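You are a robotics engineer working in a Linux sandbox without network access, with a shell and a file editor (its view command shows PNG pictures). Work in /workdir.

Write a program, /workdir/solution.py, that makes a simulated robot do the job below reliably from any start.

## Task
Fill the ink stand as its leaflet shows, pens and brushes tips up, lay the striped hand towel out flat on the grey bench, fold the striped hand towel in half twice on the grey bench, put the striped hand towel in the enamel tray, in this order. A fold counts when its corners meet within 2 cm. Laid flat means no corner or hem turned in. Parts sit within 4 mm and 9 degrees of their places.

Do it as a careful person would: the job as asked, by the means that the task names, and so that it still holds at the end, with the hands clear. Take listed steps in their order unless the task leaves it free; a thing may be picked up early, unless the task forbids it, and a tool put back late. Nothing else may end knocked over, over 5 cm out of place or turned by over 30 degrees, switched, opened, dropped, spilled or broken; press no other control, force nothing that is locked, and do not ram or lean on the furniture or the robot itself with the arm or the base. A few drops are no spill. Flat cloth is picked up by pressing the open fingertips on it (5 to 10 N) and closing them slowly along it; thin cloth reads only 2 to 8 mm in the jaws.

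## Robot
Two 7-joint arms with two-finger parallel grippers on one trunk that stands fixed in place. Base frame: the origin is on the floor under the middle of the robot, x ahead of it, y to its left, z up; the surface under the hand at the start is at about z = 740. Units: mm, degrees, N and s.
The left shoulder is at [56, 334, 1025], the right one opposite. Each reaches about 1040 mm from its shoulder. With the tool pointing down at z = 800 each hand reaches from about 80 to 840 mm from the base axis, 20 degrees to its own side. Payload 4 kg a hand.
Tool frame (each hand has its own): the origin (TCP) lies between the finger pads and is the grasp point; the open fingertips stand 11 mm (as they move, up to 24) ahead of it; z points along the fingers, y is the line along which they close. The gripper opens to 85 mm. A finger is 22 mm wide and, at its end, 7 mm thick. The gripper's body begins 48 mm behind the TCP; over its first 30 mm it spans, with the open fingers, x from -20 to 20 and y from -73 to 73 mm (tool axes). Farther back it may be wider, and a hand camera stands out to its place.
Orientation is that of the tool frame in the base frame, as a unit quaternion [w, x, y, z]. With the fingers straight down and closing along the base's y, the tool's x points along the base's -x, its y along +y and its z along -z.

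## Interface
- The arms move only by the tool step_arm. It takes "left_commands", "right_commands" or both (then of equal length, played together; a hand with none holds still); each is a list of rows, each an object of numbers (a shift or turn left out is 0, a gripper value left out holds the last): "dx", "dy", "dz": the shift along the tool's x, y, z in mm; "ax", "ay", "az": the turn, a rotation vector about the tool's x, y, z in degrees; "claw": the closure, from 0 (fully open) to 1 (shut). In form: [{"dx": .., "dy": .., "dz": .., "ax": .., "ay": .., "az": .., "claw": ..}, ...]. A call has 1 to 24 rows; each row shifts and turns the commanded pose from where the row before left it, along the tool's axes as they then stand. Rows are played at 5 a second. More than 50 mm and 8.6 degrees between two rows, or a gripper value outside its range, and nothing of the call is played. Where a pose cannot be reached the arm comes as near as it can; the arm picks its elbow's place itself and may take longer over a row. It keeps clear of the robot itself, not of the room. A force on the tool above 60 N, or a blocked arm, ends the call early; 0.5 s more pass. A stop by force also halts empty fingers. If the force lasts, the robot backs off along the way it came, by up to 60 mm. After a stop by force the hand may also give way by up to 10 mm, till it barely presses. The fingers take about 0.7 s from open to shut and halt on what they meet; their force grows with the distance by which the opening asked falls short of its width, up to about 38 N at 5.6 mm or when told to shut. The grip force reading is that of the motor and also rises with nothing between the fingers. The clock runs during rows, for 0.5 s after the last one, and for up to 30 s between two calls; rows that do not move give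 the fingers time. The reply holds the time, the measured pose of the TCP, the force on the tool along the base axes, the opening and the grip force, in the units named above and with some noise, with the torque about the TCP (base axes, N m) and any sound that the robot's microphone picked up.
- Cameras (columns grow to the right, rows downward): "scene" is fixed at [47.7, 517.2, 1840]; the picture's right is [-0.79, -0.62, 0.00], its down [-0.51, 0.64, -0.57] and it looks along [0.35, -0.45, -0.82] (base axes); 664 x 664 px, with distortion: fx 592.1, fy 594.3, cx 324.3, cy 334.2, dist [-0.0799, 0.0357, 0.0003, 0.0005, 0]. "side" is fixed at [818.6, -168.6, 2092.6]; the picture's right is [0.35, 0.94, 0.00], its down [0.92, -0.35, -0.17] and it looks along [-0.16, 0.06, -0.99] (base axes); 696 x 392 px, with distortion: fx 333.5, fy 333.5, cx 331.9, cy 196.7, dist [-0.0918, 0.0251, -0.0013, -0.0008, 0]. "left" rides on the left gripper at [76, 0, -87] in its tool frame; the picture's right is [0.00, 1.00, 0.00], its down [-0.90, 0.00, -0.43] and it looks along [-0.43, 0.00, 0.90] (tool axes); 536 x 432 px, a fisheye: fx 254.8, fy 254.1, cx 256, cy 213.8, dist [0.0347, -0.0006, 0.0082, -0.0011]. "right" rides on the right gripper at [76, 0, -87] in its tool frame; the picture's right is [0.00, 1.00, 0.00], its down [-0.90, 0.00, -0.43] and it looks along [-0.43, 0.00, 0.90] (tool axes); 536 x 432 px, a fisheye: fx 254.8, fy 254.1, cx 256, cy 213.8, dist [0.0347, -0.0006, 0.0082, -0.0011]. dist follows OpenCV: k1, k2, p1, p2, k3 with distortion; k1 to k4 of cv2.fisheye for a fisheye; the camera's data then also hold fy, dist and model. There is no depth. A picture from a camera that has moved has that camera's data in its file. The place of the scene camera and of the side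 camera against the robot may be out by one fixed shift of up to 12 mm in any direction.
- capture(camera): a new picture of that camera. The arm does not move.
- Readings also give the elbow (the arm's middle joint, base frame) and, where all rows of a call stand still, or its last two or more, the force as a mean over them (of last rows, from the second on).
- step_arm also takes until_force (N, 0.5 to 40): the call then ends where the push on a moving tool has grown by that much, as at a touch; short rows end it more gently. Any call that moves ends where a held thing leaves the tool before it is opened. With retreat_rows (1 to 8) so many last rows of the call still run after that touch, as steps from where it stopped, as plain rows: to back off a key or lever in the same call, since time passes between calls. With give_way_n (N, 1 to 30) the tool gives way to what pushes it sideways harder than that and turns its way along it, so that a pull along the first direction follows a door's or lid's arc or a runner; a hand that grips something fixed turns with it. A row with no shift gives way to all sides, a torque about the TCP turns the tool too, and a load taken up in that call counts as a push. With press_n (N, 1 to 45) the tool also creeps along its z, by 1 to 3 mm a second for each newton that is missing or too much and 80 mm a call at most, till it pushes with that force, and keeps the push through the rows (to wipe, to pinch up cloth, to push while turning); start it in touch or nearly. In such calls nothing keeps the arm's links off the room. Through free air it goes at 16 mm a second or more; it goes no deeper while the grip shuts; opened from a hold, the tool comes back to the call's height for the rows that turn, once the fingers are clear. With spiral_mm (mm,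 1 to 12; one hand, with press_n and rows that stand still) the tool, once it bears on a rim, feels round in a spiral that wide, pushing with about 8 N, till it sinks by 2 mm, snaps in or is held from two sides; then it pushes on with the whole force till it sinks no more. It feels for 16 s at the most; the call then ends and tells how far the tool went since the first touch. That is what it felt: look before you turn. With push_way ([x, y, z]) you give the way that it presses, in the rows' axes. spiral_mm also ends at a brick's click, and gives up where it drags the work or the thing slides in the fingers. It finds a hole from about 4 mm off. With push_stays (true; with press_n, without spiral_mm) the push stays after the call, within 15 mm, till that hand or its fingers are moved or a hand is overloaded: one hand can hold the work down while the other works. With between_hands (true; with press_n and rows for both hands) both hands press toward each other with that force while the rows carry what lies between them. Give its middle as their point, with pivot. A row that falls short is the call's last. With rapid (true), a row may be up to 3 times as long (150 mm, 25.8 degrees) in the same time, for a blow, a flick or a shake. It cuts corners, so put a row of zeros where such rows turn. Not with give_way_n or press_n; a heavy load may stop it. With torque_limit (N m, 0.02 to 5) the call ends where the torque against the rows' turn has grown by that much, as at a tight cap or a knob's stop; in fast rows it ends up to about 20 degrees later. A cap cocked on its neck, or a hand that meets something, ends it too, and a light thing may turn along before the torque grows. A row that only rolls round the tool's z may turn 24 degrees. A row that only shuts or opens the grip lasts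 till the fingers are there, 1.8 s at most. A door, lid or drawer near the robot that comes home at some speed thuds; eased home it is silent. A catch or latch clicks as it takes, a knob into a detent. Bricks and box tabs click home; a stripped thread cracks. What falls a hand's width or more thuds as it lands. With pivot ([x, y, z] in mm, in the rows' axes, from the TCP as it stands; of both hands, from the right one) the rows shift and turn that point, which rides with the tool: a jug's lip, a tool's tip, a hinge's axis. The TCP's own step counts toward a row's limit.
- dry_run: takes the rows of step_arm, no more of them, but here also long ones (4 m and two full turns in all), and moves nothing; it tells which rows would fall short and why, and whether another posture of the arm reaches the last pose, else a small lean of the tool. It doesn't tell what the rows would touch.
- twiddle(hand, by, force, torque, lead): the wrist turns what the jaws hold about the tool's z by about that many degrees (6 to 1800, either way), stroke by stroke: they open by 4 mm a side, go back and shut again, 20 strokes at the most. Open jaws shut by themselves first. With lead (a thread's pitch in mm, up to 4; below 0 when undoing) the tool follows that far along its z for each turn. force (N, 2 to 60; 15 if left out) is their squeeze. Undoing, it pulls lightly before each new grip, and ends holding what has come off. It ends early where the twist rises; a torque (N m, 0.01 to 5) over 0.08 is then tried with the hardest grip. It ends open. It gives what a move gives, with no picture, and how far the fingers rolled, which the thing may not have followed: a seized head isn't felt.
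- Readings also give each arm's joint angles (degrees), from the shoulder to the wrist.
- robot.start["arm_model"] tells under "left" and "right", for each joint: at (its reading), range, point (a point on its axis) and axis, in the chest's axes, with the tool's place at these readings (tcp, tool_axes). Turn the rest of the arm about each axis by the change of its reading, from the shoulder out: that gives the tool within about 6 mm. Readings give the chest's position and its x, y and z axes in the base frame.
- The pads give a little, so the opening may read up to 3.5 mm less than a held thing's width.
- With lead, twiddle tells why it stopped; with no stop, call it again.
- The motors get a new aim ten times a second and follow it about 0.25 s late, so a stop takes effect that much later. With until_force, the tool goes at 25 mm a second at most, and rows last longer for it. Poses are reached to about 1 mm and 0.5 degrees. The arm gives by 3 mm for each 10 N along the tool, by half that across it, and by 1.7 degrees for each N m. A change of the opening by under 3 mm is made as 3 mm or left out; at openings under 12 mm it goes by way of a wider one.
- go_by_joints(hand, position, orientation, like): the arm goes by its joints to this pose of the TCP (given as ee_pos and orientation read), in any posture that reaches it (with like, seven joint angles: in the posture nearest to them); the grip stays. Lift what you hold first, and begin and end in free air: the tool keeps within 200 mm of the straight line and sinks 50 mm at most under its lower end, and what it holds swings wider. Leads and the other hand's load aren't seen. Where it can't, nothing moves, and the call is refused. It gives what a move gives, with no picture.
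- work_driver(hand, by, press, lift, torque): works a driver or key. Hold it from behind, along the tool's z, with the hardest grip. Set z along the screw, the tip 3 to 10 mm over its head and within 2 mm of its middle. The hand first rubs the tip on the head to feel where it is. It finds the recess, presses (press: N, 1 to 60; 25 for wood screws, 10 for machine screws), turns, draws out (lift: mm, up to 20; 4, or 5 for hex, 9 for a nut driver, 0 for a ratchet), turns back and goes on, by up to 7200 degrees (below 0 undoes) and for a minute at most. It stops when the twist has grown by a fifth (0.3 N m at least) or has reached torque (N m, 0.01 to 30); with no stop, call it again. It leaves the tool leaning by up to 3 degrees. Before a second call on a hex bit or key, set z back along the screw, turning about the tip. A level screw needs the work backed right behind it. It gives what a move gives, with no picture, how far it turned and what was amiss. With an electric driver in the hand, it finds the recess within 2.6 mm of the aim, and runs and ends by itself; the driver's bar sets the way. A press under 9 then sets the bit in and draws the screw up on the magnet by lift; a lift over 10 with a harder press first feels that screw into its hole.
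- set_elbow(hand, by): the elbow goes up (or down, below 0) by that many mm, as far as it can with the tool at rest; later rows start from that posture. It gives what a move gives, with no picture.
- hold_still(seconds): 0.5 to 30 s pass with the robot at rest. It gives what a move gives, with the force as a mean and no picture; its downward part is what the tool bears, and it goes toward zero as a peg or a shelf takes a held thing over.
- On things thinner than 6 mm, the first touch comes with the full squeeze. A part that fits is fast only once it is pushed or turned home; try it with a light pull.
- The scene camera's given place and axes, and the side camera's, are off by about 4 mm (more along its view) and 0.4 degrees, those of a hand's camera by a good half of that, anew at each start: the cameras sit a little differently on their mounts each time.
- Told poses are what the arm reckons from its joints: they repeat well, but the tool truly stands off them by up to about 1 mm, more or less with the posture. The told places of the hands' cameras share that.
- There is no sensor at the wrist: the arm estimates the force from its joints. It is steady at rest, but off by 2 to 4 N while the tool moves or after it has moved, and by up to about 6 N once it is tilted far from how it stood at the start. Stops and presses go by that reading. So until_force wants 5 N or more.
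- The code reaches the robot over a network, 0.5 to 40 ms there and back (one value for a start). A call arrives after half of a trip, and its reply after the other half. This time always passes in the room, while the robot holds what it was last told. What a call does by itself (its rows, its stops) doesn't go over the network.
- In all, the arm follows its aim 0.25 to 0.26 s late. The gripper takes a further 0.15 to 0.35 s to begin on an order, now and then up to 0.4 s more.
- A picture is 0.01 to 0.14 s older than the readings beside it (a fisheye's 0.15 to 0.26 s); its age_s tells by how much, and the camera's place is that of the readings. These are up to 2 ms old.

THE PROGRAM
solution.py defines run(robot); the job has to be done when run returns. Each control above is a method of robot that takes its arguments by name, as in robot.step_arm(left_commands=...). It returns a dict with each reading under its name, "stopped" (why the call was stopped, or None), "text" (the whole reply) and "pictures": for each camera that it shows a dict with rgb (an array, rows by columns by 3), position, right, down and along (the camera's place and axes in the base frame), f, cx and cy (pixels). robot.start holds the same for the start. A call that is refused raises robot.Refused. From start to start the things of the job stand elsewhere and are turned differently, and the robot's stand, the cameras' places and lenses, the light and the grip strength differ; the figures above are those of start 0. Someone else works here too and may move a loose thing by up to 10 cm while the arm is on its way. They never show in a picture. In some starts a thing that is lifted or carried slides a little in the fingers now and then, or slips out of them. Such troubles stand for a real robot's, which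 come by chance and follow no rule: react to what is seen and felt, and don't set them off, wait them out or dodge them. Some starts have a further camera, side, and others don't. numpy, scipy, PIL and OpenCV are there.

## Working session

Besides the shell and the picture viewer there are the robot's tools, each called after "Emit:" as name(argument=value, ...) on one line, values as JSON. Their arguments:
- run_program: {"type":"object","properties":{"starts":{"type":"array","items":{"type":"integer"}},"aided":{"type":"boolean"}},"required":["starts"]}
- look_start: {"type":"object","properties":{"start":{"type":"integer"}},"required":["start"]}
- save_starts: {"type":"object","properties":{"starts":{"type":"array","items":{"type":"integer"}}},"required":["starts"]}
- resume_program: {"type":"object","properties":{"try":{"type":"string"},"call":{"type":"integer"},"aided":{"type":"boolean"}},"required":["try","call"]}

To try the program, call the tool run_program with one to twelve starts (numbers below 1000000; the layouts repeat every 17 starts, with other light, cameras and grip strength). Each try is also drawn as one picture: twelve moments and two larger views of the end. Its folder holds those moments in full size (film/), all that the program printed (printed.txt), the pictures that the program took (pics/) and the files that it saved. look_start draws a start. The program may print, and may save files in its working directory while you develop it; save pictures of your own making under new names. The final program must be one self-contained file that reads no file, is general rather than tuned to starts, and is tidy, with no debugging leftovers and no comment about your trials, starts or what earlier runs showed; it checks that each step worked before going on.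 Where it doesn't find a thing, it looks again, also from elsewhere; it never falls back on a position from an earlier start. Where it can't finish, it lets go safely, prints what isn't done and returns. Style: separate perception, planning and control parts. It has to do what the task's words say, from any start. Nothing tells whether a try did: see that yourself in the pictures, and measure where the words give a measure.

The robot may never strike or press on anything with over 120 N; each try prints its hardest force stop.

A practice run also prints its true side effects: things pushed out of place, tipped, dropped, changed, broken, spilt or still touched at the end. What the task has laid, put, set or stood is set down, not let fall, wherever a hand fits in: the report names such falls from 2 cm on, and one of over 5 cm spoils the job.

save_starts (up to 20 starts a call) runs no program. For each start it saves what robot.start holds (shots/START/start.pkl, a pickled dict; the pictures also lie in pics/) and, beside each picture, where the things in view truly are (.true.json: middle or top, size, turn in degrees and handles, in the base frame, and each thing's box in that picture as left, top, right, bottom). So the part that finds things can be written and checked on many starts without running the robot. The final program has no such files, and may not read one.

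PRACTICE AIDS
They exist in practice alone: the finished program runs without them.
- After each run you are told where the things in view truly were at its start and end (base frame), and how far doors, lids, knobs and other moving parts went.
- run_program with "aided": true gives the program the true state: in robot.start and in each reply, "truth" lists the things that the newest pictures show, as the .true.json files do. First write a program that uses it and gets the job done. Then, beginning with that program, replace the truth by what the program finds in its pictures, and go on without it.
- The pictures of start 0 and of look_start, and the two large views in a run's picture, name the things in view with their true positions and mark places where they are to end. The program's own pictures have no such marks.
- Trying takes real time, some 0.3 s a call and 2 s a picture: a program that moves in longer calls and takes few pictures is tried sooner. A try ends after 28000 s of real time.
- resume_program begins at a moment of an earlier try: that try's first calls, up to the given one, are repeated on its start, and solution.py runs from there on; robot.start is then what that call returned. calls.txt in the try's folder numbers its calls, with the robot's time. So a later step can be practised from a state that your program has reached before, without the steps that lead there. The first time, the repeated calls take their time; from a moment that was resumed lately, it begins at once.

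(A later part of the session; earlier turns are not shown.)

View /workdir/v/a.jpg

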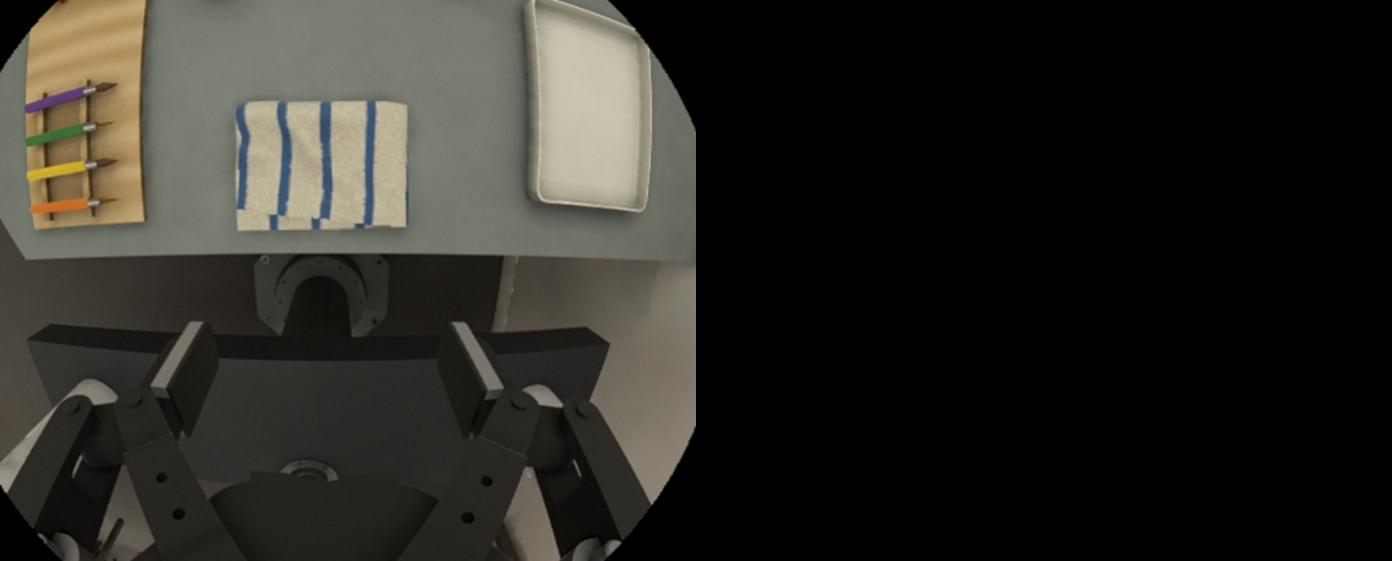

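```bash
cd /workdir; ls; wc -l src/*; cat src/e3_towel.py
```

```text
__pycache__
cs.py
e.py
e60.py
e61.py
ed.py
k1.py
k10.py
k11.py
k12.py
k13.py
k14.py
k15.py
k16.py
k17.py
k18.py
k19.py
k2.py
k20.py
k21.py
k22.py
k23.py
k24.py
k25.py
k3.py
k4.py
k5.py
k6.py
k7.py
k8.py
k9.py
lg.sh
lr.sh
lv.sh
mk.sh
mont.py
pics
runs
sel.sh
shots
sm.sh
solution.py
src
src_034
src_046
src_048
src_054
src_058
src_068
src_073
start0
sv.py
sv2.py
sv3.py
sv4.py
t1.py
t2.py
t3.py
t4.py
t5.py
t6.py
t7.py
tl.py
tv.sh
tw.sh
v
var.txt
    102 src/a_head.py
    202 src/b1_view.py
    435 src/b2_things.py
    113 src/b3_scene.py
    265 src/b4_towel.py
    128 src/c0_arm.py
    313 src/c1_plan.py
    299 src/c2_towel.py
     20 src/cam.py
    106 src/d_hands.py
    125 src/e1_work.py
    281 src/e2_stand.py
    439 src/e3_towel.py
     27 src/e4_job.py
     15 src/kin.py
      0 src/old
     36 src/x1.py
     25 src/x10.py
     21 src/x2.py
     30 src/x3.py
     24 src/x4.py
     23 src/x5.py
     25 src/x6.py
     25 src/x7.py
     35 src/x8.py
     27 src/x9.py
     29 src/y1.py
     14 src/y10.py
     27 src/y11.py
      9 src/y2.py
      6 src/y3.py
     14 src/y4.py
     27 src/y5.py
     10 src/y6.py
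     50 src/y7.py
     52 src/y8.py
     24 src/y9.py
    101 src/z_log.py
   3504 total

class TowelWork:
    """Looking at the towel and taking hold of it, for the three steps that handle it."""

    def __init__(self, worker):
        self.worker, self.hands = worker, worker.hands
        self.holds, self.misses = {}, 0
        worker.survey()
        self.settle()

    @property
    def scene(self):
        return self.worker.scene

    def settle(self):
        """Choose where the towel is to lie, from the latest survey."""
        self.solid = Relief(self.scene, towel=False)
        self.place = flat_place(self.solid, self.scene)
        self.edge = level_frame((self.scene.front, self.place.point[1]), BENCH_Z, 0.0)

    def find(self):
        """The towel and its free corners. Where it does not show, the whole bench is looked over again."""
        for aside in (0.0, 45.0, -45.0, 0.0):
            middle = self.scene.towel_middle()
            if middle is not None:
                cloth, corners = self.inspect("right", middle if distance(middle, self.place.point) > 70.0 else self.place.point[:2])
                if cloth.area > 0.15 * TOWEL_LENGTH * TOWEL_WIDTH:
                    return cloth, corners
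            if self.scene.tray is not None:
                self.fetch_from_tray()
            self.worker.survey(aside)
            self.settle()
        raise Unfinished("the towel was not found on the bench")

    def look_down(self, point):
        return self.worker.look_down("right", point, 345.0, Relief(self.scene), facing=0.0, tilts=(8.0, 20.0)) or self.worker.look("right")

    def look_in_tray(self):
        middle = self.scene.tray.point
        return Cloth(self.look_down(middle), self.scene, middle[:2], TRAY_FLOOR + 8.0, tray=True)

    def fetch_from_tray(self):
        """If the towel lies in the tray, lift it back onto the bench."""
        def route(hold):
            return [hold.tool.shifted(UP * 150.0), *raise_route(hold, self.place, hold.tool)]

        cloth, tray = self.look_in_tray(), self.scene.tray
        spots = cloth.plan.xy[cloth.stripes() & cloth.plan.inside(footprint(tray, TRAY_SIZE - 90.0))]
        if len(spots) > 200:
            holds = self.plain_holds("right", spots[np.linalg.norm(spots - spots.mean(0), axis=1).argmin()])
            if holds and self.take(holds, route):
                self.carry(route)
            self.give_up_holds()

    def inspect(self, hand, middle):
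        """The towel and its free corners, from two looks."""
        cloths = []
        if not self.holds:
            self.worker.make_way_for(hand, Relief(self.scene))
        for aside in (70.0, -20.0):
            pose = viewpoint(hand, self.solid, middle + [0.0, aside * SIDE[hand]], 345.0, 0.0, tilts=(8.0, 20.0))
            if pose is not None:
                self.worker.reach(hand, pose, Relief(self.scene), opening=85.0)
            cloths.append(Cloth(self.worker.look(hand), self.scene, middle))
        corners = [seen_twice(first, second, corner) for first, second in zip(cloths, cloths[::-1]) for corner in first.corners()]
        corners.sort(key=lambda corner: -corner.score)
        corners = [corner for index, corner in enumerate(corners) if all(distance(corner.point, other.point) > 15.0 for other in corners[:index])]
        self.scene.towel_seen(cloths[-1])
        note("inspect", hand, cloths[-1], corners)
        return cloths[-1], corners

    def easiest(self, holds, route_for):
        """Of several holds for one hand, the one that strains the arm least on the route to come."""
        def strain(hold):
            path = path_through(hold.hand, [hold.tool, hold.tool, *route_for(hold)])
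            return max(-2.0, self.hands.arms[hold.hand].best_posture(self.hands.joints(hold.hand), path, self.solid.wall)[1])

        return min(holds, key=strain) if len(holds) > 1 else holds[0]

    def choose(self, choices, route_for):
        """The easiest hold at the first place that has any; where pinches keep missing, at the next places in turn."""
        choices = [holds for holds in choices if holds]
        return self.easiest(choices[self.misses // 2 % len(choices)], route_for) if choices else None

    def corner_holds(self, hand, corner):
        return corner_holds(hand, corner, self.solid, self.scene, other_way=self.misses % 2 == 1)

    def plain_holds(self, hand, point):
        return plain_holds(hand, point, self.solid, self.scene)

    def holding(self, hand):
        return hand in self.holds and self.worker.has_cloth(hand)

    def take(self, holds, route_for):
        """Pinch the towel with one hand or both; tell whether all have hold."""
        hands, relief = self.hands, Relief(self.scene)
        if len(holds) == 1 and not self.holds:
            self.worker.make_way_for(holds[0].hand, relief)
        for hold in sorted(holds, key=lambda hold: hold.hand != "right"):
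            above = hold.tool.shifted(UP * (35.0 if hold.corner else 75.0))
            if not self.worker.reach(hold.hand, above, relief, opening=hold.opening, then=[hold.tool, *route_for(hold)]):
                self.misses += 2
                return False
        held = self.worker.pinch({hold.hand: hold.tool for hold in holds}, holds[0].opening, {hold.hand: hold.shift for hold in holds}, holds[0].layered)
        self.holds.update({hold.hand: hold for hold in holds})
        self.misses = 0 if held else self.misses + 1
        note("took", {hold.hand: (hands.opening(hold.hand), hold.corner and (hold.corner.free, kind_of(hold.corner)[1] * SIDE[hold.hand])) for hold in holds})
        return held

    def carry(self, route_for, step=25.0, **options):
        """Take every holding hand along its route; tell whether they all got there with the towel."""
        stopped = self.hands.follow({hand: route_for(hold) for hand, hold in self.holds.items()}, step=step, **options)
        self.scene.towel_moved(self.place)
        return stopped is None and all(map(self.holding, self.holds))

    def shake(self, swing):
        """Loosen the folds of the hanging towel."""
        aim = dict(self.hands.aim)
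        return self.carry(lambda hold: [aim[hold.hand].shifted(np.multiply(swing, share)) for share in (1, -1, 1, -1, 1, -1, 0, 0)], 140.0, rapid=True)

    def let_go(self, *hands):
        if hands:
            self.hands.stay(hands, 2, opening=30.0)
            self.hands.follow({hand: [self.hands.aim[hand].shifted(UP * 60.0 - self.hands.aim[hand].axes[:, 2] * 30.0)] for hand in hands}, step=25.0)
        for hand in hands:
            del self.holds[hand]

    def spread_ridge(self, hands, opening):
        if hands:
            self.worker.unpinch(hands, opening)
        for hand in hands:
            del self.holds[hand]

    def give_up_holds(self):
        """Whatever still hangs from the hands is first laid in the middle of its place."""
        hands, place = self.hands, self.place
        for _ in range(3):
            self.let_go(*[hand for hand in self.holds if not self.holding(hand)])
            tips = [tip_of(hands.aim[hand]) for hand in self.holds]
            if all(tip[2] < BENCH_Z + 42.0 and tip[0] > self.scene.front + 10.0 for tip in tips):
                break
            if len(tips) == 2:
                span = distance(*tips) - 15.0
                self.carry(lambda hold: [*diagonal_route(hold, place, span, True), hold.pose(place, 100.0, span / 2, 20.0)])
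                continue
            self.worker.make_way_for(next(iter(self.holds)), Relief(self.scene))
            drawn_out = tips[0][2] < BENCH_Z + 70.0 and tips[0][0] > self.scene.front + 30.0
            self.carry(lambda hold: ([] if drawn_out else raise_route(hold, place, hands.aim[hold.hand]) + draw_route(hold, place))
                       + [hold.pose(place, 20.0, 150.0, 18.0, (10.0, 0.0))])
        self.let_go(*self.holds)


class Spreader:
    """The second step: find the two corners of a long hem, let the towel hang from them and lay it out."""

    def __init__(self, work):
        self.work, self.hands = work, work.hands

    def run(self):
        """The frame of the towel once it lies flat on the bench."""
        work, tried, laid_anew, pair = self.work, [], 0, None
        for _ in range(36):
            cloth, corners = work.find()
            frame, found = open_frame(cloth, corners)
            note("open", frame, list(found), frame and cloth.shear(frame))
            if frame is not None:
                flat = lies_flat(cloth, frame, found, 16.0 if laid_anew < 2 else 26.0)
                if self.touch_up(cloth, frame, found, flat, tried):
                    continue
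                if flat:
                    return frame
                corners = hem_to_lay_anew(cloth, frame, found, better=laid_anew % 3 == (2 if cloth.area > 0.93 * TOWEL_LENGTH * TOWEL_WIDTH else 0))
                laid_anew += 1
            tried = []
            pair = self.long_pair(corners, 160.0) if frame is not None or pair is None else None
            if pair is None:
                pair = self.work_from_one_corner(cloth, corners)
                work.give_up_holds()
            if pair is not None and work.take(pair, self.spread_route):
                span = self.stretch()
                if span is not None and not self.lay_over_edge(span):
                    self.lay_drawn_out(span)
            work.give_up_holds()
        raise Unfinished("the towel is not laid out flat")

    def touch_up(self, cloth, frame, found, flat, tried):
        """Do one thing that the open towel needs and that is not yet among those `tried`; tell whether there was any."""
        work = self.work
        outline, wanted = (footprint(each, (TOWEL_WIDTH, TOWEL_LENGTH)) for each in (frame, work.place))
        off = np.linalg.norm(outline - wanted, axis=1).max()
        if tried.count("slide") < 3 and off < 170.0 and (outline[:, 0].min() < work.scene.front + 2.0 or off > (45.0 if flat else 25.0)):
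            tried.append("slide")
            self.slide(frame, work.place.shifted([3.0, 0.0, 0.0]))
        elif len(found) > 2 and abs(cloth.shear(frame)) > 0.6 and "square" not in tried:
            tried.append("square")
            self.pull_square(frame, cloth.shear(frame))
        else:
            return False
        return True

    def spread_route(self, hold):
        return [hang_pose(hold, self.work.place, LONG_SPAN), *edge_route(hold, self.work.edge, LONG_SPAN)]

    def long_pair(self, corners, least):
        """Holds for both hands on two corners at least so far apart, whose long hems point at each other."""
        work, pairs, corners = self.work, [], clear_corners(corners)
        for left in corners:
            for right in corners:
                across = left.point - right.point
                skew = max(angle_between(right.long, across), angle_between(left.long, -across))
                if left.striped != right.striped and least < np.linalg.norm(across) < TOWEL_LENGTH + 12.0 and across[1] > 0.5 * abs(across[0]) and skew < 60.0:
                    pairs.append((0.01 * skew - left.score - right.score, left, right))
        for _, left, right in sorted(pairs, key=lambda pair: pair[0]):
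            holds = [work.corner_holds(hand, corner) for hand, corner in zip(HANDS, (left, right))]
            if all(holds):
                pair = [work.easiest(choices, self.spread_route) for choices in holds]
                if hands_apart(pair[0].tool, pair[1].tool) > 35.0:
                    return pair
        return None

    def work_from_one_corner(self, cloth, corners):
        """The right hand keeps one corner while the left tries others. Drawn out, the towel ends in a corner;
        stretched between those two and laid down, it shows the other two. If a whole long hem shows, return holds on that."""
        work, place = self.work, self.work.place

        def route(hold):
            return raise_route(hold, place, hold.tool) + draw_route(hold, place) + self.spread_route(hold)

        choices = [work.corner_holds("right", corner) for corner in sorted(clear_corners(corners), key=lambda corner: -corner_merit(corner))]
        anchor = work.choose(choices + [work.plain_holds("right", point) for point in cloth.tips()], route)
        if anchor is None or not work.take([anchor], route) or not self.draw_out() or self.hands.opening("right") > 4.5:
            return None
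        diagonal_end, laid_out = None, False
        for _ in range(4):
            cloth, corners = work.inspect("left", place.point[:2])
            pair = self.long_pair(corners, TOWEL_LENGTH - 25.0) if laid_out else None
            second = self.second_hold(anchor, diagonal_end, cloth, corners)
            if pair is not None or second is None:
                return pair
            if not work.take([second], self.spread_route):
                work.let_go(*work.holds.keys() & {"left"})
                continue
            span = self.stretch()
            if span is None or self.lay_over_edge(span):
                break
            laid_out = span > LONG_SPAN - 55.0
            if laid_out and (not self.lay_drawn_out(span) or span < LONG_SPAN + 35.0):
                break
            diagonal_end = tip_of(self.hands.aim["left"]) if laid_out else None
            work.let_go("left")
            if not laid_out and not self.draw_out():
                break
        return None

    def draw_out(self):
        """Let the towel hang from the right hand, shake it and trail it out on the bench; tell whether the hand still has it."""
        work = self.work
        work.worker.make_way_for("right", Relief(work.scene))
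        return (work.carry(lambda hold: raise_route(hold, work.place, self.hands.aim["right"]), 30.0) and work.shake([0.0, 45.0, 40.0])
                and work.carry(lambda hold: draw_route(hold, work.place), 30.0))

    def second_hold(self, anchor, diagonal_end, cloth, corners):
        """A hold for the left hand on the other corner of the held hem, or else on the far end of the towel."""
        work, held = self.work, self.hands.aim["right"]
        corners, tips = second_places(anchor.corner, tip_of(held), diagonal_end, corners, cloth.tips())
        choices = [work.corner_holds("left", corner) for corner in corners] + [work.plain_holds("left", point) for point in tips]
        return work.choose([[hold for hold in holds if hands_apart(hold.tool, held) > 35.0] for holds in choices], self.spread_route)

    def stretch(self):
        """Lift the towel, pull it taut and shake it; the span between the hands, or None."""
        work, hands, place = self.work, self.hands, self.work.place
        span = np.clip(distance(hands.aim["left"].point, hands.aim["right"].point) - 25.0, 235.0, 370.0)
        if not work.carry(lambda hold: [hang_pose(hold, place, span)]):
            return None
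        hands.rest()
        work.carry(lambda hold: [hang_pose(hold, place, 435.0)], 5.0, until_force=6.0)
        span = distance(tip_of(hands.pose("left")), tip_of(hands.pose("right"))) - 6.0
        note("stretched", span)
        if all(map(work.holding, HANDS)) and work.carry(lambda hold: [hang_pose(hold, place, span - 35.0)]) and work.shake([50.0, 0.0, 35.0]):
            note("shaken")
            return span
        return None

    def lay_over_edge(self, span):
        """If the hands hold a long hem, lay the towel out; tell whether they did.

        A pinched hem stays turned in. Let go over the bench's edge it falls open; the towel is slid back later.
        """
        work = self.work
        if not -55.0 < span - LONG_SPAN < 35.0 or not work.carry(lambda hold: edge_route(hold, work.edge, span)[:-1]):
            return False
        if not self.trails_open() or not work.carry(lambda hold: edge_route(hold, work.edge, span)[-1:]):
            return False
        self.hands.stay(HANDS, 4, opening=34.0)
        self.hands.follow({hand: [self.hands.aim[hand].shifted(UP * 50.0)] for hand in HANDS}, step=20.0)
        work.holds.clear()
        note("released")
        return True

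    def lay_drawn_out(self, span):
        """Lay down what the hands hold so that the other corners show, the one next to the right hand's on top."""
        work, corner = self.work, self.work.holds["right"].corner
        away = corner is None or kind_of(corner)[1] < 0
        return work.carry(lambda hold: [hang_pose(hold, work.place, span - 10.0), *diagonal_route(hold, work.place, span, away)])

    def trails_open(self):
        """Whether the whole lower hem trails far behind the hands, so that the towel will stay on the bench when let go."""
        for hand in HANDS:
            tip = tip_of(self.hands.aim[hand])[:2]
            cloth = Cloth(self.work.worker.look(hand), self.work.scene, tip + [60.0, -100.0 * SIDE[hand]])
            note("trail", hand, cloth, cloth.trail(tip, SIDE[hand]) >= 124.0, [int(cloth.trail(tip, SIDE[hand]))])
            if cloth.trail(tip, SIDE[hand]) < 124.0:
                return False
        return True

    def drag(self, moves):
        """Press the closed fingertips of both hands on the towel and move each from a start to a goal."""
        work, hands = self.work, self.hands
        poses = {hand: sliding_poses(hand, *moves[hand], facing_and_lean(hand, hands.aim[hand].axes)[0], work.solid) for hand in HANDS}
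        for hand in HANDS[::-1]:
            if poses[hand] is None or not work.worker.reach(hand, poses[hand][0].shifted(UP * 25.0), work.solid, opening=0.0, then=poses[hand]):
                return
        hands.follow({hand: poses[hand][:1] for hand in HANDS}, until_force=8.0)
        hands.stay(HANDS, 4, press_n=6.0)
        hands.follow({hand: [hands.aim[hand].shifted(end.point - start.point)] for hand, (start, end) in poses.items()}, step=10.0, press_n=6.0)
        hands.follow({hand: [hands.aim[hand].shifted(UP * 40.0)] for hand in HANDS}, step=20.0)
        hands.forget_press(HANDS)
        note("slid")

    def slide(self, frame, goal):
        """Draw the open towel by its far corners from one frame to another."""
        self.drag({hand: [corner_of(each, 1, SIDE[hand]).inside(48.0, 45.0) for each in (frame, goal)] for hand in HANDS})

    def pull_square(self, frame, shear):
        """Draw the ends of the shorter diagonal apart: the halves of a sheared towel would miss each other."""
        ends = {hand: corner_of(frame, -np.sign(shear) * SIDE[hand], SIDE[hand]).inside(40.0, 30.0) for hand in HANDS}
        pull = 4.0 + 3.6 * min(abs(shear), 4.0)
        self.drag({hand: [end, end + unit(end - frame.point[:2]) * pull] for hand, end in ends.items()})


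class Folder:
    """The last two steps. A fold is made by lifting the towel at its middle line and laying it down again."""

    def __init__(self, work):
        self.work, self.hands = work, work.hands

    def run(self, flat):
        """Tell whether the towel lies in the tray, folded twice."""
        solid = self.work.solid
        crease, span = middle_crease(flat, (0.0, 0.0), -0.3), TOWEL_WIDTH - 2 * HEM_OFFSET
        half = self.fold(crease, crease_holds(crease, span, False, solid), span, TOWEL_LENGTH / 2, 63.0)
        if half is None or not half.measures((TOWEL_WIDTH, TOWEL_LENGTH / 2), (11.0, 9.0)):
            return False
        crease, span = middle_crease(half.frame, (1.0 + TENT_INSET / 2, -1.5), 0.3), half.depth - 2 * HEM_OFFSET - TENT_INSET
        packet = self.fold(crease, crease_holds(crease, span, True, solid), span, TOWEL_WIDTH / 2, 46.0)
        return packet is not None and packet.measures((TOWEL_LENGTH / 2, TOWEL_WIDTH / 2), (14.0, 13.5)) and self.put_in_tray(packet)

    def fold(self, crease, holds, span, depth, sink):
        """The hands turn the towel in the air, so that it ends with the new crease away from the robot. Return its outline, or None."""
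        work, edge, ridge = self.work, self.work.edge, 0.45 * holds[1].opening - 5.8
        plan = best_drape([Drape(crease, edge.shifted([depth - ridge + ahead, 0.0, 0.0]), span - 2.0, ridge, depth - ridge, lean, edge, sink)
                           for lean in (40.0, 34.0, 28.0, 22.0, 15.0) for ahead in (20.0, 8.0)], holds, work.solid)
        note("fold plan", [hold.tilt for hold in holds], plan.lean, plan.end, plan.spare(holds, work.solid))
        if not (self.take_tent if holds[0].layered else self.take_ridge)(holds, plan.route):
            return None
        if not any(work.carry(plan.lift_route, step) for step in (20.0, 8.0)) or not work.carry(plan.lay_route, 20.0):
            return None
        note("fold laid", plan.lean)
        self.hands.stay(HANDS, 2, opening=plan.OPENING)
        self.hands.follow({hand: plan.retreat(hold) for hand, hold in work.holds.items()}, step=15.0)
        work.holds.clear()
        return self.outline(plan.end.place([ridge - 4.0 - depth / 2, 0.0, 0.0]))

    def take_tent(self, holds, route_for):
        """Loose layers slip when they are gathered. So the right hand first raises them together, from the end where they are joined."""
        left, right = holds
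        return (self.take_ridge([right], route_for) and self.work.carry(lambda hold: [hold.tool.shifted(UP * TENT_HEIGHT)], 12.0)
                and self.take_ridge([left], route_for))

    def take_ridge(self, holds, route_for):
        """A pinch that missed or jammed is made anew, a jammed one on the ridge as it stands. If that keeps failing, the ridge is spread out again."""
        work, opening = self.work, holds[0].opening
        for _ in range(4):
            work.take(holds, route_for)
            if any(hold.hand not in work.holds for hold in holds):
                break
            holds = [hold for hold in holds if not hold.thickness[0] < self.hands.opening(hold.hand) < hold.thickness[1]]
            if not holds:
                return True
            anew = HEM_OPENING if all(work.holding(hold.hand) for hold in holds) else opening
            holds = [hold.again(anew) for hold in holds]
            work.spread_ridge([hold.hand for hold in holds], anew)
        work.spread_ridge(list(work.holds), opening)
        return False

    def outline(self, middle):
        """The folded towel as it lies about `middle`."""
        cloth = Cloth(self.work.look_down(middle), self.work.scene, middle[:2], BENCH_Z + 5.0)
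        self.work.scene.towel_seen(cloth)
        folded = Folded.of(cloth)
        note("fold seen", cloth, folded and folded.frame, folded and folded.breadth, folded and folded.depth, folded and 100 * folded.filled)
        return folded

    def look_at_tray(self):
        """Update the tray's frame from a look at it, or else from a survey."""
        work = self.work
        for aside in (0.0, 45.0, -45.0):
            tray = work.scene.tray
            if tray is not None:
                tray = find_tray(Plan.around([work.look_down(tray.point)], tray.point, 250.0, BENCH_Z + 20.0, 2.0))
            if tray is not None:
                work.scene.tray = tray
                return
            work.worker.survey(aside)
        if work.scene.tray is None:
            raise Unfinished("the enamel tray was not found")

    def put_in_tray(self, packet):
        """The folded towel is pinched at one end and drawn into the tray."""
        work = self.work
        self.look_at_tray()
        tray, hold = work.scene.tray, packet_hold(packet)
        route = tray_route(hold, tray)
        if not self.take_ridge([hold], lambda _: route) or not work.carry(lambda _: route, 15.0):
            return False
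        note("fold dragged")
        self.set_down(route[-1])
        work.scene.towel = None
        cloth = work.look_in_tray()
        note("fold seen", cloth, "in tray", tray, lies_in_tray(cloth, tray), np.array(cloth.plan.rectangle(cloth.stripes())[2:]) if cloth.stripes().any() else 0)
        return lies_in_tray(cloth, tray)

    def set_down(self, tool):
        """Open the right hand so that only its outer finger moves, and lift it off."""
        hands, openings = self.hands, np.linspace(16.0, 30.0, 3)
        poses = [tool.shifted(tool.axes[:, 1] * (width - 10.0) / 2) for width in openings]
        hands.play({"right": poses}, openings)
        hands.move("right", poses[-1].shifted(UP * 60.0), step=20.0)
        self.work.holds.clear()wc: src/old: Is a directory
```

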